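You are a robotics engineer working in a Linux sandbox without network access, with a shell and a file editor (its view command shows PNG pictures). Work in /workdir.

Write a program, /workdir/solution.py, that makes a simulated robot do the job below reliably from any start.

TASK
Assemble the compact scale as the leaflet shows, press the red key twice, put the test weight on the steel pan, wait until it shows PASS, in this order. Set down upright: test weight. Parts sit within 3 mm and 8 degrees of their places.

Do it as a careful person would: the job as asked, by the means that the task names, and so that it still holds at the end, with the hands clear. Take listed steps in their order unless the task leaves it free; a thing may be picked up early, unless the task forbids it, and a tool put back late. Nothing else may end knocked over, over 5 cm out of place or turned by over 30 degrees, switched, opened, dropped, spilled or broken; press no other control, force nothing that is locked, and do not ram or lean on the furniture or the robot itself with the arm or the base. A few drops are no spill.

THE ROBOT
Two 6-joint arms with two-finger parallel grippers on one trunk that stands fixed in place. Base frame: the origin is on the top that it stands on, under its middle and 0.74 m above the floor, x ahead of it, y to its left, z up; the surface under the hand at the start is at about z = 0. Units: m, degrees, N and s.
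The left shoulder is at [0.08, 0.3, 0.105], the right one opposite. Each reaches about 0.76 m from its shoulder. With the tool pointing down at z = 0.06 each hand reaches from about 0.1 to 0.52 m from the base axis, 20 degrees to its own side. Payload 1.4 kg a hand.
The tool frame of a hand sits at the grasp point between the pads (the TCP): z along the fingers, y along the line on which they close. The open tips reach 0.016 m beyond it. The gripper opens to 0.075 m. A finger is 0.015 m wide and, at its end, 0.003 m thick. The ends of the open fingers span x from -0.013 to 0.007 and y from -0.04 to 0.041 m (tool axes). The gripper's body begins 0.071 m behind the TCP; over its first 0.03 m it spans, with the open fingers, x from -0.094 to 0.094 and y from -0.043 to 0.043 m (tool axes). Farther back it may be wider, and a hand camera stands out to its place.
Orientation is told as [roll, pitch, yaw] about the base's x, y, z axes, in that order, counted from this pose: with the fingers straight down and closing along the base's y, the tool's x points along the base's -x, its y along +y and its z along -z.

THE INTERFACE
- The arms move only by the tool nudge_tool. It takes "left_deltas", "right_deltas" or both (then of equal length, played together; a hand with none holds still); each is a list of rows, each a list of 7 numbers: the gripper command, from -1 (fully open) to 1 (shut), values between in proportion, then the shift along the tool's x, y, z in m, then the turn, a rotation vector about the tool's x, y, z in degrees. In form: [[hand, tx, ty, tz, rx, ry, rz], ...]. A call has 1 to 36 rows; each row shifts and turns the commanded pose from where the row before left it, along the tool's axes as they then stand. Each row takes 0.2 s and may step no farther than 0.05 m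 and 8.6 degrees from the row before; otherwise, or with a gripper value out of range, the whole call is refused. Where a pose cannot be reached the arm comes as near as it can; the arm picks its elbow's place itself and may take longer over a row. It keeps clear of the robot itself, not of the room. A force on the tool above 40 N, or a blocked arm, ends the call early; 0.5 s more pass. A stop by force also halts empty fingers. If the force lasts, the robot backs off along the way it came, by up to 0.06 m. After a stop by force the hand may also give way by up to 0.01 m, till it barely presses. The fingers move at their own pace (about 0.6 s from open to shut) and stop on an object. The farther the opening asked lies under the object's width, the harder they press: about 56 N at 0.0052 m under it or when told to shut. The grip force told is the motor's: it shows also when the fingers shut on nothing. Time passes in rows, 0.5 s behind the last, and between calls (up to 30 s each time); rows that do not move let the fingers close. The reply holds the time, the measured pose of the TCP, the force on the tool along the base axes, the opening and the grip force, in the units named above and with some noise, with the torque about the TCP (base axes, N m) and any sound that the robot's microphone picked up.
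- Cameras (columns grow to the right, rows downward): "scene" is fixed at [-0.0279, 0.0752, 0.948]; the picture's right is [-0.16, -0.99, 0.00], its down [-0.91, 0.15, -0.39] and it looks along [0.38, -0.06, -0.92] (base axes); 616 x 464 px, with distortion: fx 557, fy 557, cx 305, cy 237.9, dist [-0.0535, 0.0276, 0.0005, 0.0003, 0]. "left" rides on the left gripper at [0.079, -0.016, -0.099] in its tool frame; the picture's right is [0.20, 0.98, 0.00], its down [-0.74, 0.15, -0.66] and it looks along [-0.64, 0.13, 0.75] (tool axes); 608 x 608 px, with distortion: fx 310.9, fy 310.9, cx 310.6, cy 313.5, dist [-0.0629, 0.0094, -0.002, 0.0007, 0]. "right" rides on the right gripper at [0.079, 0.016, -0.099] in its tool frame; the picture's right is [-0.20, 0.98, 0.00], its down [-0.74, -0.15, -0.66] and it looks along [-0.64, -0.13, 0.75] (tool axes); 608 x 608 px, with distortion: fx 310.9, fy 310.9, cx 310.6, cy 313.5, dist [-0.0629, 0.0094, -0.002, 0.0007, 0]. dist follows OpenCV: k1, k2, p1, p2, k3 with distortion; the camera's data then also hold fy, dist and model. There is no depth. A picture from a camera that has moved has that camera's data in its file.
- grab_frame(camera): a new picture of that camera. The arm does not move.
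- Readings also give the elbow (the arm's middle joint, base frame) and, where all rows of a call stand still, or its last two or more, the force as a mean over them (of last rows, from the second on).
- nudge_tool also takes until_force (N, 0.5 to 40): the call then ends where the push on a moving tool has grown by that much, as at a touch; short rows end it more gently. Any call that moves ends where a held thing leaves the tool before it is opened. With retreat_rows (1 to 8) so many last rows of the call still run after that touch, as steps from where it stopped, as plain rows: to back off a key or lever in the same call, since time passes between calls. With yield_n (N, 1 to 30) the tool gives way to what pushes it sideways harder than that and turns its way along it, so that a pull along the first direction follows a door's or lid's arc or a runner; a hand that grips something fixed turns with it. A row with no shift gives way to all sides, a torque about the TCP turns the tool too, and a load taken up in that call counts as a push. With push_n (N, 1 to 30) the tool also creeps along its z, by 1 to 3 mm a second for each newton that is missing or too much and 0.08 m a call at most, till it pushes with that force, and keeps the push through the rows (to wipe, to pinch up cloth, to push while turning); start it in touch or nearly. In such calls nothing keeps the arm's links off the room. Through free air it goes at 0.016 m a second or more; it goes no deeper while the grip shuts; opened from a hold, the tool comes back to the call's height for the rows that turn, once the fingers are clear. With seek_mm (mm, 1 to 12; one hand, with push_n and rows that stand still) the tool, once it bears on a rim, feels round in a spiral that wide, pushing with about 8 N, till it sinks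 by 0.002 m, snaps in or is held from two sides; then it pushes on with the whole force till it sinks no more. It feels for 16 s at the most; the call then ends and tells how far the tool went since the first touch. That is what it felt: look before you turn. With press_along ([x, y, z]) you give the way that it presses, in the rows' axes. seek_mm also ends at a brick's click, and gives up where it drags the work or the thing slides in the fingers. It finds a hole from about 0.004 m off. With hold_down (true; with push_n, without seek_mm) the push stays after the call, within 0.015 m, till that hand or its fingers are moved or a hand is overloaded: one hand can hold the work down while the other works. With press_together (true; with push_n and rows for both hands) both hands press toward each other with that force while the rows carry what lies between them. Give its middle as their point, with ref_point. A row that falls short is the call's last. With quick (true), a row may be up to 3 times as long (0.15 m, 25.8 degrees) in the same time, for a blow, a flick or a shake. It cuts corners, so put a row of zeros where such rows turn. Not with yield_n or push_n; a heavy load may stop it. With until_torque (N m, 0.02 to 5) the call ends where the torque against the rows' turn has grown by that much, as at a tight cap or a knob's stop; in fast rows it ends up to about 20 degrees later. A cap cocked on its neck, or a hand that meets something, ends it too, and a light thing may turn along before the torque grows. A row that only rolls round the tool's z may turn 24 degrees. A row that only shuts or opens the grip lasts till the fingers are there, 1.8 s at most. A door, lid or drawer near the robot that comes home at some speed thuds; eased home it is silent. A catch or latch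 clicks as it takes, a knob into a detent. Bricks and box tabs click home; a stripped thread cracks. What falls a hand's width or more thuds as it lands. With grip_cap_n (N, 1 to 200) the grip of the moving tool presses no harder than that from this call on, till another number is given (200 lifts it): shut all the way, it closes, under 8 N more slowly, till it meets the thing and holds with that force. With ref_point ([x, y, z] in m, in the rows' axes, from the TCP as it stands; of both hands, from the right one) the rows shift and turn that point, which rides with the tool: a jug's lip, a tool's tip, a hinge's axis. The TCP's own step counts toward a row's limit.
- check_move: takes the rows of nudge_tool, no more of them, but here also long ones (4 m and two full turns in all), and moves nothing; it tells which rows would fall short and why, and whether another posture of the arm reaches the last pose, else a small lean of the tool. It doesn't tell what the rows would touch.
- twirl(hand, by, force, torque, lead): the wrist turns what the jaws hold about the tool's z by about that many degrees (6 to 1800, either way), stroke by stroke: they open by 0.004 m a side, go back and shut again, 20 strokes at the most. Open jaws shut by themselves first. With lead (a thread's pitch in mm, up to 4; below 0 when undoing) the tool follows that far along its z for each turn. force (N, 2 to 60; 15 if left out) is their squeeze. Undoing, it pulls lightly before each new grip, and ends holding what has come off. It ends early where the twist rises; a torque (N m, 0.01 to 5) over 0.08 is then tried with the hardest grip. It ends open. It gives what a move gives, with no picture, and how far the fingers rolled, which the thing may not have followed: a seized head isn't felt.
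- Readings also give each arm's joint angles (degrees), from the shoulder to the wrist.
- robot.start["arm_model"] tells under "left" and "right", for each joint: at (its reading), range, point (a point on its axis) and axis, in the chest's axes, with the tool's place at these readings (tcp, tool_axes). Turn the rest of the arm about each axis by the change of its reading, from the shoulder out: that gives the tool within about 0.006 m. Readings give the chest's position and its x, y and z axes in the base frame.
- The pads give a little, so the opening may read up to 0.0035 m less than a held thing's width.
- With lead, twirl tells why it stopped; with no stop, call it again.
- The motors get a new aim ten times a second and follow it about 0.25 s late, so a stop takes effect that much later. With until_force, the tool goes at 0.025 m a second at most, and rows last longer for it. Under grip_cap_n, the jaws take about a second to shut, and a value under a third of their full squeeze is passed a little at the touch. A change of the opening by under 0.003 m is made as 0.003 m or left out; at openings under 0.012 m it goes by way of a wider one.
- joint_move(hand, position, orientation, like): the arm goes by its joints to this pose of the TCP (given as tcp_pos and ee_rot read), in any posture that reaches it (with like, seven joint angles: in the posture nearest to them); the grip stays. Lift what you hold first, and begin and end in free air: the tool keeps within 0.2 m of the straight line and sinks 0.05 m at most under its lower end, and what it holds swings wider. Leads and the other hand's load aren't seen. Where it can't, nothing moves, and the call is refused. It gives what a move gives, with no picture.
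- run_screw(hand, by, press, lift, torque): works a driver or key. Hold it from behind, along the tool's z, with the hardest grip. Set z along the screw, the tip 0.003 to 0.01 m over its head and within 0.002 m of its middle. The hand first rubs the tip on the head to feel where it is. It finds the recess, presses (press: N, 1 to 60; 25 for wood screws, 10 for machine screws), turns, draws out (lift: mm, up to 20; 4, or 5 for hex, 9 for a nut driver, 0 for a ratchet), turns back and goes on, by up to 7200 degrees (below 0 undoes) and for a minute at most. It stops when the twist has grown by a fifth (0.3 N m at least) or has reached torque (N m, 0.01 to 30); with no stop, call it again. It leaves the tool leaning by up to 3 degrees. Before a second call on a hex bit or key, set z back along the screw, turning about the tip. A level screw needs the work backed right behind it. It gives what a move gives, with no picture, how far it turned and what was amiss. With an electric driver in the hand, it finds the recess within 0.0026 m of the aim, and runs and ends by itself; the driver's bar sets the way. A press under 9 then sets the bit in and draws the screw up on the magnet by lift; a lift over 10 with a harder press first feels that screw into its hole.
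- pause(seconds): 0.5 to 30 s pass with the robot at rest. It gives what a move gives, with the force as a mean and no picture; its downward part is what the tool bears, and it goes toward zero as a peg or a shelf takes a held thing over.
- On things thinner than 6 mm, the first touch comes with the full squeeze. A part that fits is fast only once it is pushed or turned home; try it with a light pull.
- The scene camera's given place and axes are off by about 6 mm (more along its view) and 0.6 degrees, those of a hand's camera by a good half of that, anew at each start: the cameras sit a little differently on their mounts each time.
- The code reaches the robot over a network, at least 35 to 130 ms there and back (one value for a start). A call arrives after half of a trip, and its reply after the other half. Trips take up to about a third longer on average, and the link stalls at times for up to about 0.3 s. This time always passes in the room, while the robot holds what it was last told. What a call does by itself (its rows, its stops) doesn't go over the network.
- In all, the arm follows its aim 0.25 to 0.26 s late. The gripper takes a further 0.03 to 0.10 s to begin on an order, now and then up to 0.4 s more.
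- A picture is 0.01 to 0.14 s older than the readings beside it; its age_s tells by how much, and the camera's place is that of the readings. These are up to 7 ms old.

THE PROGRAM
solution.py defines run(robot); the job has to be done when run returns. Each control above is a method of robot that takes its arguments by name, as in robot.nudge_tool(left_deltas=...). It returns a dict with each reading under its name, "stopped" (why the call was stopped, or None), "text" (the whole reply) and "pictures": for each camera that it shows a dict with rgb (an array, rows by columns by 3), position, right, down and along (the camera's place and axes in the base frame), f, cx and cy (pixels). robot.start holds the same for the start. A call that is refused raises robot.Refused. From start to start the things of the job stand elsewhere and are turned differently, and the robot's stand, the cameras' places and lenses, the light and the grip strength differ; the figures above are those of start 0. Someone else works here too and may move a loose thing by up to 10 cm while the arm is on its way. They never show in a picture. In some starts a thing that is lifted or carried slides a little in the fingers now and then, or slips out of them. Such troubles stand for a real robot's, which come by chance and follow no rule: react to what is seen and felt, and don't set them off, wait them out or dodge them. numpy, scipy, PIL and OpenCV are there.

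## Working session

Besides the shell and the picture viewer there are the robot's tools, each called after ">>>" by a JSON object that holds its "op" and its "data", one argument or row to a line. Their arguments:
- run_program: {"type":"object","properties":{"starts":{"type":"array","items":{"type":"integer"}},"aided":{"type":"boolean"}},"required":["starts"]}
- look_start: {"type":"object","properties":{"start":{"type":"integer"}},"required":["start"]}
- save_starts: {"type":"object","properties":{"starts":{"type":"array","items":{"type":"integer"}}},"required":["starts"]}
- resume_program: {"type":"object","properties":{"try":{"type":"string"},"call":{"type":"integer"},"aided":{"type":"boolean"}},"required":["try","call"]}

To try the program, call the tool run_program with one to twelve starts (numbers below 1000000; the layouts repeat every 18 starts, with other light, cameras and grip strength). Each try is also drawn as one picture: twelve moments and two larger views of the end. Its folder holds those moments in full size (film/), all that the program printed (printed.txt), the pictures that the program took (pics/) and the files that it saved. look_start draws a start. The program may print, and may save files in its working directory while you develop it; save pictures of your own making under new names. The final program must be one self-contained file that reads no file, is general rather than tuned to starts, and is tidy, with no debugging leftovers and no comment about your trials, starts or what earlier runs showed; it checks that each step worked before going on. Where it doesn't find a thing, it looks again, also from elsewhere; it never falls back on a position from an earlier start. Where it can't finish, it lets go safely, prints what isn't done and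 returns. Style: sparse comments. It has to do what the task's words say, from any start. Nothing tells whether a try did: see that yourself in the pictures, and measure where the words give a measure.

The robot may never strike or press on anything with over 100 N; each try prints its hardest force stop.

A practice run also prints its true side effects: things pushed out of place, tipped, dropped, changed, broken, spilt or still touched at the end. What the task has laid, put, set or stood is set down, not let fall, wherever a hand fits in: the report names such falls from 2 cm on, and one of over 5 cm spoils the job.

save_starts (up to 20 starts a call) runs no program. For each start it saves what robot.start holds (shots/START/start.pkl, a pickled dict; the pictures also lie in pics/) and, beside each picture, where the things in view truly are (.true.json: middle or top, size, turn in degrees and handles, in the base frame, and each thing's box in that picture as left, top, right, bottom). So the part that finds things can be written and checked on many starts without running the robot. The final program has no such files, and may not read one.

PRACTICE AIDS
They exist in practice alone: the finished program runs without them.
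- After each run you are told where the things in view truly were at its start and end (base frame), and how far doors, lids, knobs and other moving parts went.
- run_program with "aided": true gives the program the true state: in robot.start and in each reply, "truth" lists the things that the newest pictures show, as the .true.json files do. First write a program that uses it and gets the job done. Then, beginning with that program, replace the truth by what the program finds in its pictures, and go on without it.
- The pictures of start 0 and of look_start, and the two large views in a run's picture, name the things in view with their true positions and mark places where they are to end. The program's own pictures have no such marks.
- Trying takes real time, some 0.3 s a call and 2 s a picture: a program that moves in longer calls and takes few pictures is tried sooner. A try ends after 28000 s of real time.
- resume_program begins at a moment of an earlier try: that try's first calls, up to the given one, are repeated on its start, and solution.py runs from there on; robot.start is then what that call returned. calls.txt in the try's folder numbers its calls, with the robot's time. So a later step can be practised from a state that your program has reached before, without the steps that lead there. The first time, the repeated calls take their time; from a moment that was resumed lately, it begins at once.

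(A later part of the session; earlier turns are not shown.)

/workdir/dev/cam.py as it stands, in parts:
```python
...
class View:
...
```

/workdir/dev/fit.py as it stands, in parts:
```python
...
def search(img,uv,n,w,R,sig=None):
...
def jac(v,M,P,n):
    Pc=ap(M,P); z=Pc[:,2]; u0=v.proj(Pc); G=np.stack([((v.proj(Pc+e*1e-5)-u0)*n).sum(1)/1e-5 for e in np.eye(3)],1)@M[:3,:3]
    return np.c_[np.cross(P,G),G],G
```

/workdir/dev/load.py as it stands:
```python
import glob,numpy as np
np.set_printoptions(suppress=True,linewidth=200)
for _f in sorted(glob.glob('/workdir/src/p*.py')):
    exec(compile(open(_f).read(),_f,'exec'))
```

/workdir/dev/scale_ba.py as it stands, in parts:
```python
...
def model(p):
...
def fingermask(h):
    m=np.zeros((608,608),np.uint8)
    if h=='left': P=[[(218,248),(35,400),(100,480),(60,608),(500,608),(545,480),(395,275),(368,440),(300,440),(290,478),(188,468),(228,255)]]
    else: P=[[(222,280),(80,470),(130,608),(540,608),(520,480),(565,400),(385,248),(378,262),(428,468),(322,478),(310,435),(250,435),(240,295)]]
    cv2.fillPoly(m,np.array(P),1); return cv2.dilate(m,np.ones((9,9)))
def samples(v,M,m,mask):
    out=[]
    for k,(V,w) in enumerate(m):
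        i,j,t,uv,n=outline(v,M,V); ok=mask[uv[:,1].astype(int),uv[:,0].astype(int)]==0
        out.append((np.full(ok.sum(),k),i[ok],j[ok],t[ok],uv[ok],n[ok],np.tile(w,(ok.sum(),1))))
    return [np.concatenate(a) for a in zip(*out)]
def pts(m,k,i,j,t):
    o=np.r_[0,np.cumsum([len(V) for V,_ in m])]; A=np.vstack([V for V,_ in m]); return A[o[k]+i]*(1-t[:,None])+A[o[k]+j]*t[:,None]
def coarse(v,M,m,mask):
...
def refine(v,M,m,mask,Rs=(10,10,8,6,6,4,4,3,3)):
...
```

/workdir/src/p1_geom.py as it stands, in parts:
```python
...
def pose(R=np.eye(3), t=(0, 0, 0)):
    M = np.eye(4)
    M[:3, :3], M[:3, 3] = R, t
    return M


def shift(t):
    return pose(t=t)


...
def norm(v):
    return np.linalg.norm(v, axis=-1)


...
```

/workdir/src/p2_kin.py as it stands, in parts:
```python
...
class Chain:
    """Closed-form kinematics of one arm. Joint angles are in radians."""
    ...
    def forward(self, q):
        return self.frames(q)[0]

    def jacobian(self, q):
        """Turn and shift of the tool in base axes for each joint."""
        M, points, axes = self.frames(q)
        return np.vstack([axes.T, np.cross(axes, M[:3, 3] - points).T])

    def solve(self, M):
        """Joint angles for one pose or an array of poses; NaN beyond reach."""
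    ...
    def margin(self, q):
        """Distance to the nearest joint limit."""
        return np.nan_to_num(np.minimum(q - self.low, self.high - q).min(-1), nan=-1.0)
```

```bash
cd /workdir/dev; cat > ex2.py <<'EOF'
from load import *
import pickle
class A:
    def __init__(s,robot,h,log):
        st=pickle.load(open('/workdir/shots/0/start.pkl','rb'))
        st=robot.start if 'arm_model' in robot.start else st
        s.robot=robot;s.h=h;s.K=Chain(st['arm_model'][h],np.array(st['chest position']));s.read(robot.start);s.aim=s.q.copy();s.g=-1;s.log=log
    def read(s,r):
        s.r=r;h=s.h;s.tool=pose(Rotation.from_euler('xyz',r[h+'_ee_rot'],degrees=True).as_matrix()@DOWN,r[h+'_tcp_pos']);s.q=s.K.solve(s.tool)
    def rows(s,way):
        rows=[];q=s.aim;M=s.K.forward(q)
        for w in way:
            d=log(inv(M)@s.K.forward(w)); n=int(max(norm(d[3:])/0.03,norm(d[:3])/(6*DEG),np.abs(w-q).max()/(6*DEG)))+1
            for i in range(1,n+1):
                N=s.K.forward(q+(w-q)*i/n); d=log(inv(M)@N); rows.append([float(x) for x in(s.g,*d[3:],*(d[:3]/DEG))]); M=N
            q=w
        return rows
    def follow(s,way,check=False,**kw):
        rows=s.rows(way)
        if check:
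            t=s.robot.check_move(**{s.h+'_deltas':rows[:36]})['text']
            if 'short' in t and 'would fall' in t: print('SKIP',t[:150]); return False
        for i in range(0,len(rows),36):
            r=s.robot.nudge_tool(**{s.h+'_deltas':rows[i:i+36]},**kw); s.read(r)
            for k in r:
                if 'reach' in k or 'sound' in k: print('!!',k,r[k])
            if r['stopped']: print('!!',r['stopped'])
        s.aim=way[-1].copy(); return True
    def ori(s,p,yaw,tilt,az=None):
        az=np.arctan2(p[1]-s.K.points[0][1],p[0]-0.06) if az is None else az*DEG
        return pose(rot(tilt*DEG*np.array([np.sin(az),-np.cos(az),0]))@rot(yaw*DEG*Z)@DOWN,p)
    def go(s,p,yaw,tilt,az=None,snap=False):
        q=s.K.solve(s.ori(np.array(p,float),yaw,tilt,az))
        if s.K.margin(q)<2*DEG: print('UNREACH',p,yaw,tilt); return False
        ok=s.follow([q,q],check=True)
        if ok and snap: s.snap()
        return ok
    def grip(s,g):
        s.g=g; s.follow([s.aim])
    def snap(s,other=None):
        r=s.robot.grab_frame(camera=s.h); s.log.append(dict(h=s.h,pic=r['pictures'][s.h],r={k:v for k,v in s.r.items() if k!='pictures'},truth=r.get('truth'),aim=s.aim.copy(),q=s.q.copy(),other=other))
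    def err(s,q=None):
        q=s.aim if q is None else q; M=s.K.forward(q)
        return f"dq {((s.q-q)/DEG).round(2)} dp {((s.tool[:3,3]-M[:3,3])/MM).round(1)}"
EOF
cd ..; cat > solution.py <<'EOF'
import sys; sys.path.insert(0,'/workdir/dev')
from ex2 import *
FR=np.array([.2,.4,.4,.4,.15,.3])*DEG
def run(robot):
    L=[]; a=A(robot,'left',L); rng=np.random.default_rng(0)
    a.go([0.36,0.25,0.12],0,10)
    def shake(q,amps,hold):
        a.follow([q+FR*k*(-1)**i for i,k in enumerate(amps) for _ in range(hold)]+[q])
    for name,amps,hold in (('none',[],1),('A',np.linspace(3,.6,9),2),('B',np.linspace(4,.8,16),1),('C',np.linspace(2.2,.8,12),3)):
        E=[];F=[]
        for k in range(6):
            p=np.array([0.33,0.02,0.08])+rng.uniform(-.02,.02,3); q=a.K.solve(a.ori(p,-40,12)); a.follow([q,q])
            if len(amps): shake(q,amps,hold)
            E.append(np.r_[(a.q-q)/DEG,(a.tool[:3,3]-p)/MM])
            q0=a.q.copy(); p1=a.tool[:3,3].copy(); q1=a.K.solve(shift([0,0,-0.012])@a.tool); d=q1-q0; ff=FR*np.sign(d)*(np.abs(d)>0.1*DEG)
            a.follow([q0+ff+d*t for t in np.linspace(0,1,5)]+[q1+ff])
            F.append(np.r_[(a.q-q1)/DEG,(a.tool[:3,3]-p1)/MM+[0,0,12]])
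        print(name,np.mean(E,0).round(2),np.std(E,0).round(2)); print('  desc',(d/DEG).round(1),np.mean(F,0).round(2),np.std(F,0).round(2))
    a.go([0.3,0.15,0.12],0,10); a.grip(1)
    D=[]
    for p,yaw,tilt in (([0.42,0.2,0.03],-60,15),([0.28,0.2,0.03],0,0)):
        a.go([p[0],p[1],0.1],yaw,tilt+5); a.go(p,yaw,tilt); q0=a.aim.copy(); M0=a.K.forward(q0)
        print('contact test',a.err())
        for dz,dx,dy in ((.005,0,0),(.01,0,0),(.015,0,0),(.02,0,0),(.03,0,0),(.04,0,0),(.04,.008,0),(.04,-.008,0),(.04,0,.008),(.04,0,-.008),(.04,0,0),(.02,0,0),(0,0,0)):
            q=a.K.solve(shift([dx,dy,-dz])@M0); a.follow([q]*4)
            J=a.K.jacobian(a.q); tau=J.T@np.r_[a.r['left_moment'],a.r['left_mean force']]
            print(dz,dx,dy,a.tool[:3,3],a.err(),a.r['left_mean force'],tau.round(2)); D.append(np.r_[a.q-q,tau])
    D=np.array(D); print([np.polyfit(D[:,j],D[:,6+j],1).round(2) for j in range(6)])
    def where(tag):
        print(tag,a.tool[:3,3],a.r['left_ft_force'],a.r['stopped'])
        a.read(robot.nudge_tool(left_deltas=[[1,0,0,0,0,0,0]]*3)); print('  still',a.tool[:3,3],a.r['left_mean force'])
        a.read(robot.nudge_tool(left_deltas=[[1,0,0,-0.04,0,0,0]]+[[1,0,0,0,0,0,0]])); print('  up40',a.tool[:3,3],a.r['left_ee_rot'])
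    a.read(robot.nudge_tool(left_deltas=[[1,0,0,0.002,0,0,0]]*20,until_force=8)); where('until')
    a.read(robot.nudge_tool(left_deltas=[[1,0,0,0.03,0,0,0]]+[[1,0,0,0,0,0,0]]*20,push_n=15)); where('push')
    a.read(robot.joint_move(hand='left',position=[0.28,0.2,0.08],orientation=[0,0,0])); print('jm',a.tool[:3,3],a.r['left_ee_rot'],a.r['t'])
    a.read(robot.joint_move(hand='left',position=[0.28,0.2,0.082],orientation=[0,0,0])); print('jm',a.tool[:3,3],a.r['left_ee_rot'],a.r['t'])
    print(robot.check_move(left_deltas=[[1,0,0,0.001,0,0,0]])['text'])
EOF
```

```text
(no output)
```

>>> {"op": "run_program", "data": {
  "starts": [2]
}}

```text
start 2: the program ran to its end; ended at 254 s after 120 calls; force stops 0; side effects: none; picture: runs/006_start2/film.png
truly, at the start (base frame, m): dust seal middle [0.358, 0.211, 0.014], turned 103.0 degrees; steel pan middle [0.413, -0.173, 0.014], turned -90.0 degrees; pan guard middle [0.464, -0.296, 0.018], turned -134.0 degrees; penlight battery middle [0.177, -0.016, 0.007], turned 143.0 degrees; penlight battery middle [0.268, 0.26, 0.007], turned 34.0 degrees; battery cover middle [0.392, 0.133, 0.018], turned -165.0 degrees; bubble level middle [0.224, 0.145, 0.008], turned -81.0 degrees; pan support middle [0.247, -0.277, 0.016], turned 144.0 degrees; red key middle [0.305, -0.082, 0.031], slid to -0.0 (shut 0.0, open 0.002); test weight middle [0.335, -0.286, 0.042], turned -171.0 degrees; steel pan top [0.413, -0.173, 0.019], turned -90.0 degrees; compact scale middle [0.368, -0.048, 0.03], turned -90.0 degrees; grey key middle [0.282, -0.082, 0.031], slid to -0.0 (shut 0.0, open 0.002); scale job board middle [0.368, -0.048, 0.012], turned -90.0 degrees; leaflet middle [0.628, -0.048,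 0.133], turned -90.0 degrees; duster middle [0.618, 0.652, 0.021], its own corners [[0.557, 0.625, 0.001], [0.523, 0.701, 0.004], [0.632, 0.601, 0.042], [0.673, 0.568, 0.001]], 21% lying open
truly, at the end (base frame, m): dust seal middle [0.358, 0.211, 0.014], turned 102.0 degrees; steel pan middle [0.413, -0.173, 0.014], turned -90.0 degrees; pan guard middle [0.464, -0.296, 0.018], turned -134.0 degrees; penlight battery middle [0.177, -0.016, 0.007], turned 143.0 degrees; penlight battery middle [0.268, 0.26, 0.007], turned 34.0 degrees; battery cover middle [0.392, 0.133, 0.018], turned -165.0 degrees; bubble level middle [0.224, 0.145, 0.008], turned -81.0 degrees; pan support middle [0.247, -0.277, 0.016], turned 144.0 degrees; red key middle [0.305, -0.082, 0.031], slid to -0.0 (shut 0.0, open 0.002); test weight middle [0.335, -0.286, 0.042], turned -171.0 degrees; steel pan top [0.413, -0.173, 0.019], turned -90.0 degrees; compact scale middle [0.368, -0.048, 0.03], turned -90.0 degrees; grey key middle [0.282, -0.082, 0.031], slid to -0.0 (shut 0.0, open 0.002); scale job board middle [0.368, -0.048, 0.012], turned -90.0 degrees; leaflet middle [0.628, -0.048, 0.133], turned -90.0 degrees
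truly, parts that move: red key slides from 0 (shut) to 2 (open) mm: -0 at the start, -0 to -0 on the way, -0 at the end; grey key slides from 0 (shut) to 2 (open) mm: -0 at the start, -0 to -0 on the way, -0 at the end
-0.46 -0.32 -0.9   1.12 -0.28 -0.46] dp [1.6 1.  5.1] [0.56, -0.21, 2.69] [-0.01 -0.66 -0.73 -0.05 -0.04  0.01]
0.015 0 0 [0.282  0.2009 0.0247] dq [-0.52 -0.82 -1.51  2.09 -0.34 -0.52] dp [2.  1.  9.7] [1.83, -0.64, 5.99] [-0.02 -1.47 -1.78 -0.2  -0.07  0.01]
0.02 0 0 [0.2821 0.2007 0.0242] dq [-0.49 -1.26 -2.14  3.17 -0.34 -0.49] dp [ 2.1  0.8 14.2] [1.51, -0.5, 9.73] [-0.05 -2.27 -2.37  0.03 -0.11  0.03]
0.03 0 0 [0.282  0.2005 0.0236] dq [-0.45 -2.31 -3.33  5.41 -0.34 -0.45] dp [ 2.   0.6 23.6] [2.76, -0.42, 16.92] [-0.12 -3.9  -4.06  0.12 -0.1  -0.04]
0.04 0 0 [0.2814 0.2008 0.0225] dq [-0.48 -3.45 -4.3   7.61 -0.38 -0.48] dp [ 1.4  0.9 32.5] [1.91, -0.5, 24.65] [-0.1  -5.55 -5.25  0.62 -0.25  0.05]
0.04 0.008 0 [0.2828 0.202  0.0226] dq [-0.64 -4.36 -3.02  7.64 -1.05 -0.64] dp [-5.2  2.1 32.6] [-2.89, 0.54, 22.96] [ 0.13 -4.93 -3.36  1.62 -0.33  0.02]
0.04 -0.008 0 [0.28   0.2004 0.0225] dq [-1.24 -3.99 -4.09  6.03 -0.95 -1.24] dp [ 8.   0.5 32.5] [2.51, 1.3, 23.78] [-0.56 -5.43 -5.36  0.3   0.02 -0.01]
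0.04 0 0.008 [0.2819 0.2029 0.0226] dq [-0.42 -4.18 -3.64  6.35 -2.14 -0.41] dp [ 1.9 -5.  32.6] [-2.21, -0.47, 23.28] [ 0.35 -5.06 -3.92  1.22 -0.57  0.03]
0.04 0 -0.008 [0.2813 0.1988 0.0226] dq [-1.25 -4.32 -3.39  7.15  0.22 -1.25] dp [ 1.3  6.9 32.6] [-0.36, 4.38, 24.48] [-0.96 -5.33 -4.06  1.38  0.31 -0.16]
0.04 0 0 [0.2816 0.2007 0.0228] dq [-0.28 -4.02 -3.85  7.12 -0.04 -0.28] dp [ 1.6  0.8 32.8] [1.18, -0.49, 24.14] [-0.01 -5.49 -5.09  0.6  -0.25  0.03]
0.02 0 0 [0.2819 0.2009 0.0244] dq [-0.34 -1.83 -1.65  2.72 -0.04 -0.34] dp [ 1.9  1.  14.4] [0.85, -0.56, 8.24] [ 0.04 -1.93 -1.94  0.06 -0.13  0.03]
0 0 0 [0.2785 0.2034 0.0306] dq [-0.57  0.   -0.03  0.66 -0.02 -0.56] dp [-1.5  3.5  0.6] [-0.45, -0.35, -1.38] [ 0.14  0.32  0.36  0.   -0.08 -0.  ]
[array([61.56,  0.55]), array([75.56, -0.09]), array([82.43,  0.76]), array([ 7.76, -0.12]), array([11.88, -0.  ]), array([7.52, 0.06])]
until [0.2806 0.2017 0.0253] [-0.1, -0.1, 0.3] stopped in row 9 (left hand): the force on the tool changed by as much as was asked; the commanded pose now lies on the row's line, as far along as the tool got
  still [0.2806 0.2019 0.0253] [-0.51, 0.28, 0.02]
  up40 [0.2813 0.201  0.064 ] [0.1, 0.3, -0.1]
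push [0.2828 0.2    0.0237] [2.7, -0.3, 16.2] None
  still [0.2828 0.2    0.0237] [2.3, -0.35, 15.6]
  up40 [0.2786 0.2032 0.0411] [0.2, 0.7, 0.0]
jm [0.2798 0.2013 0.078 ] [0.1, 0.3, 0.1] 253.3
jm [0.2796 0.2007 0.0794] [0.1, 0.4, 0.0] 254.1
every row is in reach
```

```bash
cd /workdir; cat $(ls -d runs/* | tail -1)/printed.txt | sed 's/  */ /g' | cut -c1-220 | head -45
```

```text
none [-0.05 -0.08 0.1 0.12 -0.18 0.03 -0.84 0.48 0.13] [0.13 0.31 0.37 0.31 0.06 0.19 1.49 0.75 1.63]
 desc [ 0. 0.4 2.3 -2.6 0. 0. ] [ 0.04 0.06 0.11 0.09 0.02 0.03 -0.83 0.48 -0.85] [0.08 0.1 0.19 0.19 0.04 0.05 0.5 0.46 1.01]
A [-0.13 -0.11 0.04 0.32 -0.03 -0.17 -0.4 1.75 0.46] [0.09 0.08 0.17 0.07 0.06 0.19 0.78 0.38 0.68]
 desc [ 0. 0.3 2.3 -2.6 0. 0. ] [-0.05 -0.03 0.13 0.18 -0.03 -0.03 -0.75 1.18 -0.42] [0.07 0.15 0.22 0.22 0.08 0.06 0.43 0.44 1.42]
B [-0.22 -0.01 -0.18 0.31 -0.06 -0.22 0.69 1.37 0.84] [0.08 0.1 0.16 0.07 0.09 0.19 0.47 0.65 0.57]
 desc [ 0. 0.5 2.1 -2.6 0. 0. ] [-0.13 -0.08 0.22 0.12 -0.04 -0.07 -0.53 1.68 -0.52] [0.06 0.17 0.21 0.19 0.06 0.05 0.24 0.3 0.75]
C [-0.25 -0.25 -0.12 0.23 -0.09 -0.33 0.97 1.37 2.15] [0.04 0.12 0.22 0.26 0.06 0.09 0.08 0.21 1.4 ]
 desc [ 0. 0.2 2.5 -2.7 0. 0. ] [-0.19 -0.17 0.27 0.18 -0.01 -0.13 -0.38 2.37 -0.15] [0.09 0.16 0.24 0.22 0.06 0.05 0.52 0.26 0.56]
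contact test dq [-0.24 -0.36 -0.42 0.49 0.07 -0.12] dp [1.3 1.6 4. ]
0.005 0 0 [0.4216 0.2012 0.0306] dq [-0.25 -0.48 -0.65 0.76 0.01 -0.11] dp [1.6 1.3 5.6] [-0.1, -0.14, 0.77] [ 0.05 -0.27 -0.19 -0.01 -0.02 0.02]
0.01 0 0 [0.4218 0.2013 0.0298] dq [-0.24 -0.83 -1.18 1.57 0.08 -0.11] dp [1.8 1.4 9.8] [-0.82, -0.2, 4.69] [ 0.17 -1.57 -0.99 0.06 0.05 -0.02]
0.015 0 0 [0.4218 0.2012 0.0294] dq [-0.22 -1.31 -1.62 2.36 0.1 -0.07] dp [ 1.8 1.3 14.4] [0.33, -0.6, 7.67] [ 0.19 -2.58 -2.06 -0.19 0.14 -0.07]
0.02 0 0 [0.422 0.2015 0.0289] dq [-0.28 -1.69 -2.21 3.32 0.09 -0.12] dp [ 2. 1.6 18.9] [-0.8, -0.69, 9.65] [ 0.33 -3.2 -2.25 -0. 0.14 -0.04]
0.03 0 0 [0.4217 0.2015 0.0283] dq [-0.23 -2.79 -2.98 5. 0.17 -0.16] dp [ 1.7 1.6 28.3] [-0.42, -1.51, 15.83] [ 0.58 -5.35 -4.04 -0.29 0.19 -0.07]
0.04 0 0 [0.4218 0.2014 0.0273] dq [-0.21 -3.9 -3.66 6.51 0.2 -0.1 ] dp [ 1.8 1.5 37.3] [-3.18, -1.12, 21.05] [ 0.7 -6.9 -4.48 0.26 0.31 -0.02]
0.04 0.008 0 [0.4222 0.2016 0.0268] dq [ 0.19 -4.73 -2.35 6.66 0.34 0.29] dp [-5.8 1.7 36.8] [-8.37, 0.15, 19.01] [ 0.77 -5.86 -2.25 1.56 0.18 0.15]
0.04 -0.008 0 [0.4208 0.2008 0.028 ] dq [-0.13 -4.01 -3.43 4.63 1.04 -0.21] dp [ 8.8 0.9 38. ] [-2.42, -0.83, 18.0] [ 0.54 -5.87 -3.99 0.06 0.3 -0.07]
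0.04 0 0.008 [0.4214 0.2026 0.0277] dq [ 0.73 -4.73 -2.5 4.78 0.18 0.63] dp [ 1.4 -5.3 37.7] [-7.95, -1.9, 18.5] [ 1.36 -5.84 -2.67 1.06 -0.05 0.24]
0.04 0 -0.008 [0.4212 0.1997 0.0273] dq [-0.34 -4.64 -2.32 5.5 1.84 -0.22] dp [ 1.2 7.8 37.3] [-6.43, 1.53, 17.42] [ 0.06 -5.4 -2.31 1.2 0.54 0.05]
0.04 0 0 [0.4215 0.2011 0.0274] dq [ 0.37 -4.3 -2.91 5.63 1.45 0.27] dp [ 1.5 1.2 37.4] [-3.87, -2.64, 18.81] [ 1.27 -6.12 -3.9 0.29 0.12 0.06]
0.02 0 0 [0.4216 0.2014 0.0286] dq [ 0.26 -2.5 -0.75 1.65 1.3 0.28] dp [ 1.6 1.5 18.6] [-4.93, -0.3, 5.86] [ 0.53 -1.7 -0.09 0.9 -0.03 0.19]
0 0 0 [0.4213 0.2038 0.0373] dq [-0.24 -0.98 -0.24 0.57 0.86 0.02] dp [1.3 3.9 7.3] [-2.81, 0.33, -0.43] [ 0.12 0.33 0.99 0.66 -0.03 0.11]
contact test dq [-0.45 -0.54 -0.66 0.97 -0.34 -0.45] dp [0.9 1.1 5.1]
0.005 0 0 [0.2812 0.2009 0.0301] dq [-0.43 -0.38 -0.83 1.11 -0.28 -0.43] dp [1.2 1. 5.1] [-0.36, 0.04, 0.98] [-0.01 -0.16 -0.04 0.16 0. 0.04]
0.01 0 0 [0.2816 0.2009 0.0251] dq [-0.46 -0.32 -0.9 1.12 -0.28 -0.46] dp [1.6 1. 5.1] [0.56, -0.21, 2.69] [-0.01 -0.66 -0.73 -0.05 -0.04 0.01]
0.015 0 0 [0.282 0.2009 0.0247] dq [-0.52 -0.82 -1.51 2.09 -0.34 -0.52] dp [2. 1. 9.7] [1.83, -0.64, 5.99] [-0.02 -1.47 -1.78 -0.2 -0.07 0.01]
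0.02 0 0 [0.2821 0.2007 0.0242] dq [-0.49 -1.26 -2.14 3.17 -0.34 -0.49] dp [ 2.1 0.8 14.2] [1.51, -0.5, 9.73] [-0.05 -2.27 -2.37 0.03 -0.11 0.03]
0.03 0 0 [0.282 0.2005 0.0236] dq [-0.45 -2.31 -3.33 5.41 -0.34 -0.45] dp [ 2. 0.6 23.6] [2.76, -0.42, 16.92] [-0.12 -3.9 -4.06 0.12 -0.1 -0.04]
0.04 0 0 [0.2814 0.2008 0.0225] dq [-0.48 -3.45 -4.3 7.61 -0.38 -0.48] dp [ 1.4 0.9 32.5] [1.91, -0.5, 24.65] [-0.1 -5.55 -5.25 0.62 -0.25 0.05]
0.04 0.008 0 [0.2828 0.202 0.0226] dq [-0.64 -4.36 -3.02 7.64 -1.05 -0.64] dp [-5.2 2.1 32.6] [-2.89, 0.54, 22.96] [ 0.13 -4.93 -3.36 1.62 -0.33 0.02]
0.04 -0.008 0 [0.28 0.2004 0.0225] dq [-1.24 -3.99 -4.09 6.03 -0.95 -1.24] dp [ 8. 0.5 32.5] [2.51, 1.3, 23.78] [-0.56 -5.43 -5.36 0.3 0.02 -0.01]
0.04 0 0.008 [0.2819 0.2029 0.0226] dq [-0.42 -4.18 -3.64 6.35 -2.14 -0.41] dp [ 1.9 -5. 32.6] [-2.21, -0.47, 23.28] [ 0.35 -5.06 -3.92 1.22 -0.57 0.03]
0.04 0 -0.008 [0.2813 0.1988 0.0226] dq [-1.25 -4.32 -3.39 7.15 0.22 -1.25] dp [ 1.3 6.9 32.6] [-0.36, 4.38, 24.48] [-0.96 -5.33 -4.06 1.38 0.31 -0.16]
0.04 0 0 [0.2816 0.2007 0.0228] dq [-0.28 -4.02 -3.85 7.12 -0.04 -0.28] dp [ 1.6 0.8 32.8] [1.18, -0.49, 24.14] [-0.01 -5.49 -5.09 0.6 -0.25 0.03]
0.02 0 0 [0.2819 0.2009 0.0244] dq [-0.34 -1.83 -1.65 2.72 -0.04 -0.34] dp [ 1.9 1. 14.4] [0.85, -0.56, 8.24] [ 0.04 -1.93 -1.94 0.06 -0.13 0.03]
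0 0 0 [0.2785 0.2034 0.0306] dq [-0.57 0. -0.03 0.66 -0.02 -0.56] dp [-1.5 3.5 0.6] [-0.45, -0.35, -1.38] [ 0.14 0.32 0.36 0. -0.08 -0. ]
[array([61.56, 0.55]), array([75.56, -0.09]), array([82.43, 0.76]), array([ 7.76, -0.12]), array([11.88, -0. ]), array([7.52, 0.06])]
until [0.2806 0.2017 0.0253] [-0.1, -0.1, 0.3] stopped in row 9 (left hand): the force on the tool changed by as much as was asked; the commanded pose now lies on the row's line, as far along as the tool got
 still [0.2806 0.2019 0.0253] [-0.51, 0.28, 0.02]
 up40 [0.2813 0.201 0.064 ] [0.1, 0.3, -0.1]
push [0.2828 0.2 0.0237] [2.7, -0.3, 16.2] None
 still [0.2828 0.2 0.0237] [2.3, -0.35, 15.6]
 up40 [0.2786 0.2032 0.0411] [0.2, 0.7, 0.0]
jm [0.2798 0.2013 0.078 ] [0.1, 0.3, 0.1] 253.3
jm [0.2796 0.2007 0.0794] [0.1, 0.4, 0.0] 254.1
```

```bash
cd /workdir; cat > solution.py <<'EOF'
import sys; sys.path.insert(0,'/workdir/dev')
from ex2 import *
def run(robot):
    tr={t['name']:np.array(t['centre']) for t in robot.start['truth'] if 'centre' in t}
    S=tr['compact scale']; rng=np.random.default_rng(1)
    L=[]; a=A(robot,'left',L); b=A(robot,'right',L); out={'S':S,'start':robot.start}
    first=abs(S[1]-0.052)<0.005
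    for arm,sg in ((a,1),(b,-1)):
        arm.go([0.36,sg*0.25,0.13],0,12)
        n=0
        while n<22:
            yaw=rng.uniform(-150,70)*sg; tilt=rng.uniform(0,30); az=-sg*40+rng.uniform(-70,70)
            p=np.array([S[0]+rng.uniform(-.06,.06)+.02*np.cos(yaw*DEG),S[1]+rng.uniform(-.04,.04)+.02*np.sin(yaw*DEG),rng.uniform(.095,.15)])
            M=arm.ori(p,yaw,tilt,az)
            if arm.K.margin(arm.K.solve(M))<4*DEG or (M[:3,:3]@[.64,0,-.75])[2]<0.6: continue
            n+=arm.go(p,yaw,tilt,az,snap=True)
        if first and sg==1:
            out['cal_l']=L[:]; L.clear()
            arm.go([S[0]+.01,S[1],0.1],-50,12); arm.go([S[0]+.01,S[1],0.08],-50,12); q0=arm.aim.copy()
            for j in (1,3,4,5):
                q=q0.copy()
                for s,n in ((1,7),(-1,12),(1,5)):
                    for i in range(n):
                        q=q.copy(); q[j]+=s*0.15*DEG; arm.follow([q,q]); arm.snap(j)
            out['steps']=L[:]; L.clear()
        arm.go([0.33,sg*0.3,0.14],0,15)
    out['cal']=L[:]; L.clear()
    if first:
        b.go([0.30,-0.2,0.14],90,45,90); b.go([0.30,-0.06,0.13],90,45,90)
        for yaw in (0,-45,-90,-135,45):
            if a.go([0.30,0.02,0.11],yaw,0,snap=True): b.snap(a.tool)
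        a.go([0.33,0.3,0.14],0,15); b.go([0.33,-0.3,0.14],0,15)
        out['fingers']=L[:]; L.clear()
    for name in ('battery cover','bubble level','pan support','test weight'):
        c=tr[name]; arm=a if c[1]>0.05 else b
        az=np.degrees(np.arctan2(c[1]-arm.K.points[0][1],c[0]-0.06)); r=np.hypot(c[1]-arm.K.points[0][1],c[0]-0.06); tilt=0 if r<0.36 else 15
        arm.go([c[0],c[1],0.135],az,tilt+10)
        for dy in (-80,0,80):
            t=np.radians(az+dy); arm.go([c[0]+0.02*np.cos(t),c[1]+0.02*np.sin(t),c[2]*2+0.028],az+dy,tilt,snap=True); L[-1]['other']=name
        arm.go([c[0],c[1],0.135],az,tilt+10)
    out['parts']=L
    pickle.dump(out,open('log.pkl','wb'))
EOF
```

```text
(no output)
```

>>> {"op": "run_program", "data": {
  "starts": [10,8,15],
  "aided": true
}}

```text
start 10: the program ran to its end; ended at 382 s after 407 calls; force stops 0; side effects: none; picture: runs/007_start10/film.png
truly, at the start (base frame, m): dust seal middle [0.227, 0.293, 0.011], turned 145.0 degrees; steel pan middle [0.454, -0.068, 0.014], turned -176.0 degrees; pan guard middle [0.445, -0.158, 0.018], turned -94.0 degrees; penlight battery middle [0.383, 0.3, 0.016], turned -84.0 degrees; penlight battery middle [0.25, 0.25, 0.016], turned 176.0 degrees; battery cover middle [0.47, 0.196, 0.018], turned -10.0 degrees; bubble level middle [0.239, 0.172, 0.017], turned -71.0 degrees; pan support middle [0.335, -0.13, 0.016], turned -83.0 degrees; red key middle [0.305, 0.018, 0.031], slid to -0.0 (shut 0.0, open 0.002); test weight middle [0.27, -0.2, 0.042], turned -25.0 degrees; steel pan top [0.454, -0.068, 0.019], turned -176.0 degrees; compact scale middle [0.368, 0.052, 0.03], turned -90.0 degrees; scale job board middle [0.368, 0.052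, 0.012], turned -90.0 degrees; grey key middle [0.282, 0.018, 0.031], slid to -0.0 (shut 0.0, open 0.002); leaflet middle [0.622, 0.066, 0.133], turned -91.0 degrees
truly, at the end (base frame, m): dust seal middle [0.227, 0.293, 0.011], turned 145.0 degrees; steel pan middle [0.454, -0.068, 0.014], turned -176.0 degrees; pan guard middle [0.445, -0.158, 0.018], turned -94.0 degrees; penlight battery middle [0.383, 0.3, 0.016], turned -84.0 degrees; penlight battery middle [0.25, 0.25, 0.016], turned 176.0 degrees; battery cover middle [0.47, 0.196, 0.018], turned -10.0 degrees; bubble level middle [0.239, 0.172, 0.017], turned -71.0 degrees; pan support middle [0.335, -0.13, 0.016], turned -83.0 degrees; red key middle [0.305, 0.018, 0.031], slid to -0.0 (shut 0.0, open 0.002); test weight middle [0.27, -0.2, 0.042], turned -25.0 degrees; steel pan top [0.454, -0.068, 0.019], turned -176.0 degrees; compact scale middle [0.368, 0.052, 0.03], turned -90.0 degrees; grey key middle [0.282, 0.018, 0.031], slid to -0.0 (shut 0.0, open 0.002); scale job board middle [0.368, 0.052, 0.012], turned -90.0 degrees; leaflet middle [0.622, 0.066, 0.133], turned -91.0 degrees
truly, parts that move: red key slides from 0 (shut) to 2 (open) mm: -0 at the start, -0 to -0 on the way, -0 at the end; grey key slides from 0 (shut) to 2 (open) mm: -0 at the start, -0 to -0 on the way, -0 at the end
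SKIP left hand would fall short: row 7, 8 (row 7: the arm would meet the other arm; short by 0.001 m and 5.0 degrees; no clear posture reaches the last pos
SKIP left hand would fall short: row 7, 8, 9, 10, 11, 12, 13, 14, 15 (row 7: the arm would meet the other arm; short by 0.001 m and 6.0 degrees; no clear p
SKIP left hand would fall short: row 10, 11, 12, 13, 14, 15, 16, 17, 18, 19, 20, 21, 22, 23 (row 10: the arm would meet the other arm; short by 0.001 m and

start 8: the program ran to its end; ended at 235 s after 192 calls; force stops 0; side effects: none; picture: runs/007_start8/film.png
truly, at the start (base frame, m): dust seal middle [0.18, 0.014, 0.012], turned 70.0 degrees; steel pan middle [0.363, -0.123, 0.014], turned -90.0 degrees; pan guard middle [0.37, -0.25, 0.018], turned 164.0 degrees; penlight battery middle [0.175, 0.308, 0.007], turned 34.0 degrees; penlight battery middle [0.227, 0.184, 0.016], turned -122.0 degrees; battery cover middle [0.351, 0.116, 0.018], turned 101.0 degrees; bubble level middle [0.294, 0.198, 0.017], turned 150.0 degrees; pan support middle [0.253, -0.123, 0.019], turned -90.0 degrees; red key middle [0.255, -0.032, 0.031], slid to -0.0 (shut 0.0, open 0.002); test weight middle [0.211, -0.193, 0.042], turned -23.0 degrees; steel pan top [0.363, -0.123, 0.019], turned -90.0 degrees; compact scale middle [0.318, 0.002, 0.03], turned -90.0 degrees; leaflet middle [0.578, 0.053, 0.133], turned -89.0 degrees; scale job board middle [0.318, 0.002, 0.012], turned -90.0 degrees; grey key middle [0.232, -0.032, 0.031], slid to -0.0 (shut 0.0, open 0.002); duster middle [0.568, 0.702, 0.021], its own corners [[0.507, 0.675, 0.001], [0.473, 0.751, 0.004], [0.582, 0.651, 0.042], [0.623, 0.618, 0.001]], 21% lying open
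truly, at the end (base frame, m): dust seal middle [0.18, 0.014, 0.012], turned 70.0 degrees; steel pan middle [0.363, -0.123, 0.014], turned -90.0 degrees; pan guard middle [0.37, -0.25, 0.018], turned 164.0 degrees; penlight battery middle [0.175, 0.308, 0.007], turned 34.0 degrees; penlight battery middle [0.227, 0.184, 0.016], turned -122.0 degrees; battery cover middle [0.351, 0.116, 0.018], turned 101.0 degrees; bubble level middle [0.294, 0.198, 0.017], turned 150.0 degrees; pan support middle [0.253, -0.123, 0.019], turned -90.0 degrees; red key middle [0.255, -0.032, 0.031], slid to -0.0 (shut 0.0, open 0.002); test weight middle [0.211, -0.193, 0.042], turned -23.0 degrees; steel pan top [0.363, -0.123, 0.019], turned -90.0 degrees; compact scale middle [0.318, 0.002, 0.03], turned -90.0 degrees; grey key middle [0.232, -0.032, 0.031], slid to -0.0 (shut 0.0, open 0.002); scale job board middle [0.318, 0.002, 0.012], turned -90.0 degrees; leaflet middle [0.578, 0.053, 0.133], turned -89.0 degrees
truly, parts that move: red key slides from 0 (shut) to 2 (open) mm: -0 at the start, -0 to -0 on the way, -0 at the end; grey key slides from 0 (shut) to 2 (open) mm: -0 at the start, -0 to -0 on the way, -0 at the end

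start 15: the program ran to its end; ended at 264 s after 192 calls; force stops 0; side effects: none; picture: runs/007_start15/film.png
truly, at the start (base frame, m): dust seal middle [0.238, 0.201, 0.014], turned -127.0 degrees; steel pan middle [0.389, -0.15, 0.014], turned 87.0 degrees; pan guard middle [0.415, -0.318, 0.016], turned -88.0 degrees; penlight battery middle [0.234, -0.046, 0.016], turned 69.0 degrees; penlight battery middle [0.236, 0.077, 0.016], turned 162.0 degrees; battery cover middle [0.445, 0.143, 0.018], turned -22.0 degrees; bubble level middle [0.361, 0.069, 0.017], turned -163.0 degrees; pan support middle [0.221, -0.263, 0.009], turned 179.0 degrees; red key middle [0.305, -0.082, 0.031], slid to -0.0 (shut 0.0, open 0.002); test weight middle [0.321, -0.222, 0.042], turned -50.0 degrees; steel pan top [0.389, -0.15, 0.019], turned 87.0 degrees; compact scale middle [0.368, -0.048, 0.03], turned -90.0 degrees; grey key middle [0.282, -0.082, 0.031], slid to -0.0 (shut 0.0, open 0.002); scale job board middle [0.368, -0.048, 0.012], turned -90.0 degrees; leaflet middle [0.618, -0.087, 0.133], turned -90.0 degrees; duster middle [0.618, 0.652, 0.021], its own corners [[0.557, 0.625, 0.001], [0.523, 0.701, 0.004], [0.632, 0.601, 0.042], [0.673, 0.568, 0.001]], 21% lying open
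truly, at the end (base frame, m): dust seal middle [0.238, 0.201, 0.014], turned -127.0 degrees; steel pan middle [0.389, -0.15, 0.014], turned 87.0 degrees; pan guard middle [0.415, -0.318, 0.016], turned -88.0 degrees; penlight battery middle [0.234, -0.046, 0.016], turned 69.0 degrees; penlight battery middle [0.236, 0.077, 0.016], turned 162.0 degrees; battery cover middle [0.382, 0.166, 0.018], turned -21.0 degrees; bubble level middle [0.361, 0.069, 0.017], turned -163.0 degrees; pan support middle [0.221, -0.263, 0.009], turned 179.0 degrees; red key middle [0.305, -0.082, 0.031], slid to -0.0 (shut 0.0, open 0.002); test weight middle [0.321, -0.222, 0.042], turned -50.0 degrees; steel pan top [0.389, -0.15, 0.019], turned 87.0 degrees; compact scale middle [0.368, -0.048, 0.03], turned -90.0 degrees; scale job board middle [0.368, -0.048, 0.012], turned -90.0 degrees; grey key middle [0.282, -0.082, 0.031], slid to -0.0 (shut 0.0, open 0.002); leaflet middle [0.618, -0.087, 0.133], turned -90.0 degrees
truly, parts that move: red key slides from 0 (shut) to 2 (open) mm: -0 at the start, -0 to -0 on the way, -0 at the end; grey key slides from 0 (shut) to 2 (open) mm: -0 at the start, -0 to -0 on the way, -0 at the end
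```

```bash
cd /workdir/dev; cat > an2.py <<'EOF'
from scale_ba import *
np.set_printoptions(suppress=True,linewidth=200)
par=pickle.load(open('ba0.pkl','rb'))[0]; m=model(par); out={}
for s in (10,8,15):
    D=pickle.load(open(f'../runs/007_start{s}/log.pkl','rb')); S=T(t=[D['S'][0],D['S'][1],0]); res={}
    for key in ('cal_l','cal','steps'):
        E={}
        for l in D.get(key,[]):
            h=l['h'];v=View(l['pic']);mk=fingermask(h)
            M=coarse(v,inv(v.pose@E.get(h,np.eye(4)))@S,m,mk) if key!='steps' or h not in E else inv(v.pose@E[h])@S
            M=refine(v,M,m,mk); E[h]=inv(v.pose)@S@inv(M)
            k,i,j,t,uv,n,w=samples(v,M,m,mk); off,g=search(v.rgb.astype(np.float32),uv,n,w,3); ok=(np.abs(off)<.6)&(g>6)
            J,_=jac(v,M,pts(m,k,i,j,t)[ok],n[ok])
            res.setdefault('steps' if key=='steps' else 'cal',[]).append(dict(h=h,M=M,cam=v.pose,q=l['q'],aim=l['aim'],r=l['r'],info=J.T@J,good=ok.mean(),n=ok.sum(),other=l['other']))
    print(s,[round(x['good'],2) for x in res['cal']])
    res['S']=S; res['start']=D['start']; out[s]=res
pickle.dump(out,open('cal.pkl','wb'))
EOF
python3 an2.py | sed 's/np.float64//g;s/[()]//g'; cat > an3.py <<'EOF'
from load import *
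import pickle
D=pickle.load(open('cal.pkl','rb'))[10]; st=D['start']; K=Chain(st['arm_model']['left'],np.array(st['chest position']))
def tool(r,h): return pose(Rotation.from_euler('xyz',r[h+'_ee_rot'],degrees=True).as_matrix()@DOWN,r[h+'_tcp_pos'])
l=D['steps'][0]; C=inv(l['cam'])@tool(l['r'],'left')
for j in (1,3,4,5):
    L=[l for l in D['steps'] if l['other']==j]; A=[];Q=[];Tq=[];P=[]
    for l in L:
        A.append(l['aim']);Q.append(K.solve(l['cam']@C));Tq.append(K.solve(D['S']@inv(l['M'])@C)); P.append((D['S']@inv(l['M'])@C)[:3,3])
    A,Q,Tq=[(np.array(x)-x[0])/DEG for x in (A,Q,Tq)]
    print('joint',j+1);print(A[:,j].round(2));print(Q[:,j].round(2));print(Tq[:,j].round(2)); print('others',Q.std(0).round(2),Tq.std(0).round(2))
print(np.std([log(inv(l['cam'])@tool(l['r'],'left'))/[DEG,DEG,DEG,MM,MM,MM] for l in D['steps']],0))
EOF
python3 an3.py | sed 's/  */ /g'
```

```text
10 [0.94, 0.97, 0.23, 0.96, 0.96, 0.95, 0.19, 0.31, 0.49, 0.97, 0.37, 0.94, 0.96, 0.98, 0.92, 0.29, 0.95, 0.92, 0.94, 0.97, 0.98, 0.96, 0.95, 0.97, 0.92, 0.89, 0.91, 0.96, 0.95, 0.94, 0.95, 0.92, 0.9, 0.92, 0.95, 0.97, 0.95, 0.95, 0.96, 0.93, 0.96, 0.92, 0.95, 0.99]
8 [0.91, 0.94, 0.97, 0.96, 0.96, 0.93, 0.91, 0.95, 0.98, 0.93, 0.97, 0.96, 0.93, 0.97, 0.95, 0.95, 0.94, 0.94, 0.98, 0.97, 0.94, 0.97, 0.94, 0.86, 0.84, 0.4, 0.25, 0.37, 0.91, 0.91, 0.9, 0.91, 0.92, 0.9, 0.26, 0.94, 0.95, 0.89, 0.93, 0.18, 0.91, 0.89, 0.94, 0.96]
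15 [0.92, 0.94, 0.95, 0.97, 0.95, 0.99, 0.95, 0.93, 0.97, 0.99, 0.93, 0.97, 0.96, 0.96, 0.94, 0.91, 0.94, 0.97, 0.97, 0.96, 0.97, 0.96, 0.88, 0.92, 0.93, 0.92, 0.96, 0.92, 0.93, 0.91, 0.95, 0.9, 0.94, 0.91, 0.9, 0.93, 0.96, 0.93, 0.92, 0.93, 0.91, 0.89, 0.94, 0.9]
joint 2
[ 0. 0.15 0.3 0.45 0.6 0.75 0.9 0.75 0.6 0.45 0.3 0.15 0. -0.15 -0.3 -0.45 -0.6 -0.75 -0.9 -0.75 -0.6 -0.45 -0.3 -0.15]
[0. 0.03 0.03 0.35 0.32 0.33 0.35 0.37 0.38 0.4 0.41 0.42 0.39 0.35 0.19 0.18 0.04 0.03 0.08 0.07 0.01 0.03 0.1 0.09]
[0. 0.03 0.04 0.35 0.35 0.32 0.35 0.35 0.35 0.39 0.36 0.38 0.35 0.35 0.24 0.24 0.13 0.08 0.09 0.1 0.09 0.08 0.11 0.09]
others [0.05 0.16 0.22 0.18 0.04 0.03] [0.07 0.14 0.25 0.2 0.04 0.03]
joint 4
[ 0. 0.15 0.3 0.45 0.6 0.75 0.9 0.75 0.6 0.45 0.3 0.15 0. -0.15 -0.3 -0.45 -0.6 -0.75 -0.9 -0.75 -0.6 -0.45 -0.3 -0.15]
[ 0. 0.02 0.01 0.24 0.18 0.48 0.48 0.48 0.49 0.64 0.28 0.29 0.37 -0.21 -0.23 -0.22 -0.81 -0.79 -0.79 -0.8 -0.6 -0.58 -0.53 -0.58]
[ 0. 0.03 0.03 0.24 0.29 0.53 0.54 0.53 0.52 0.61 0.21 0.25 0.37 -0.25 -0.26 -0.25 -0.83 -0.82 -0.82 -0.81 -0.62 -0.64 -0.61 -0.5 ]
others [0.05 0.06 0.2 0.48 0.07 0.02] [0.01 0.06 0.16 0.5 0.05 0. ]
joint 5
[ 0. 0.15 0.3 0.45 0.6 0.75 0.9 0.75 0.6 0.45 0.3 0.15 0. -0.15 -0.3 -0.45 -0.6 -0.75 -0.9 -0.75 -0.6 -0.45 -0.3 -0.15]
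[ 0. -0.03 0.19 0.19 0.62 0.61 0.62 0.61 0.62 0.57 0.57 0.58 0.43 0.3 0.3 -0.11 -0.11 -0.11 -0.51 -0.51 -0.45 -0.46 -0.45 -0.19]
[ 0. -0.01 0.16 0.16 0.56 0.57 0.56 0.56 0.56 0.56 0.57 0.57 0.49 0.35 0.36 -0.04 -0.03 -0.02 -0.42 -0.42 -0.42 -0.42 -0.42 -0.22]
others [0.05 0.05 0.21 0.2 0.41 0.03] [0.01 0.04 0.2 0.19 0.38 0.01]
joint 6
[ 0. 0.15 0.3 0.45 0.6 0.75 0.9 0.75 0.6 0.45 0.3 0.15 0. -0.15 -0.3 -0.45 -0.6 -0.75 -0.9 -0.75 -0.6 -0.45 -0.3 -0.15]
[ 0. 0.26 0.26 0.26 0.51 0.51 0.79 0.8 0.8 0.74 0.75 0.31 0.3 0.27 0.06 0.07 -0.2 -0.29 -0.58 -0.56 -0.56 -0.56 -0.15 -0.16]
[ 0. 0.27 0.26 0.26 0.47 0.47 0.79 0.79 0.79 0.74 0.75 0.32 0.32 0.27 0.07 0.07 -0.2 -0.28 -0.55 -0.55 -0.54 -0.55 -0.19 -0.19]
others [0.03 0.02 0.14 0.09 0.06 0.45] [0.02 0.02 0.17 0.1 0.05 0.44]
[0.03422477 0.03486965 0.03200238 0.19225602 0.14525593 0.12622937]
```

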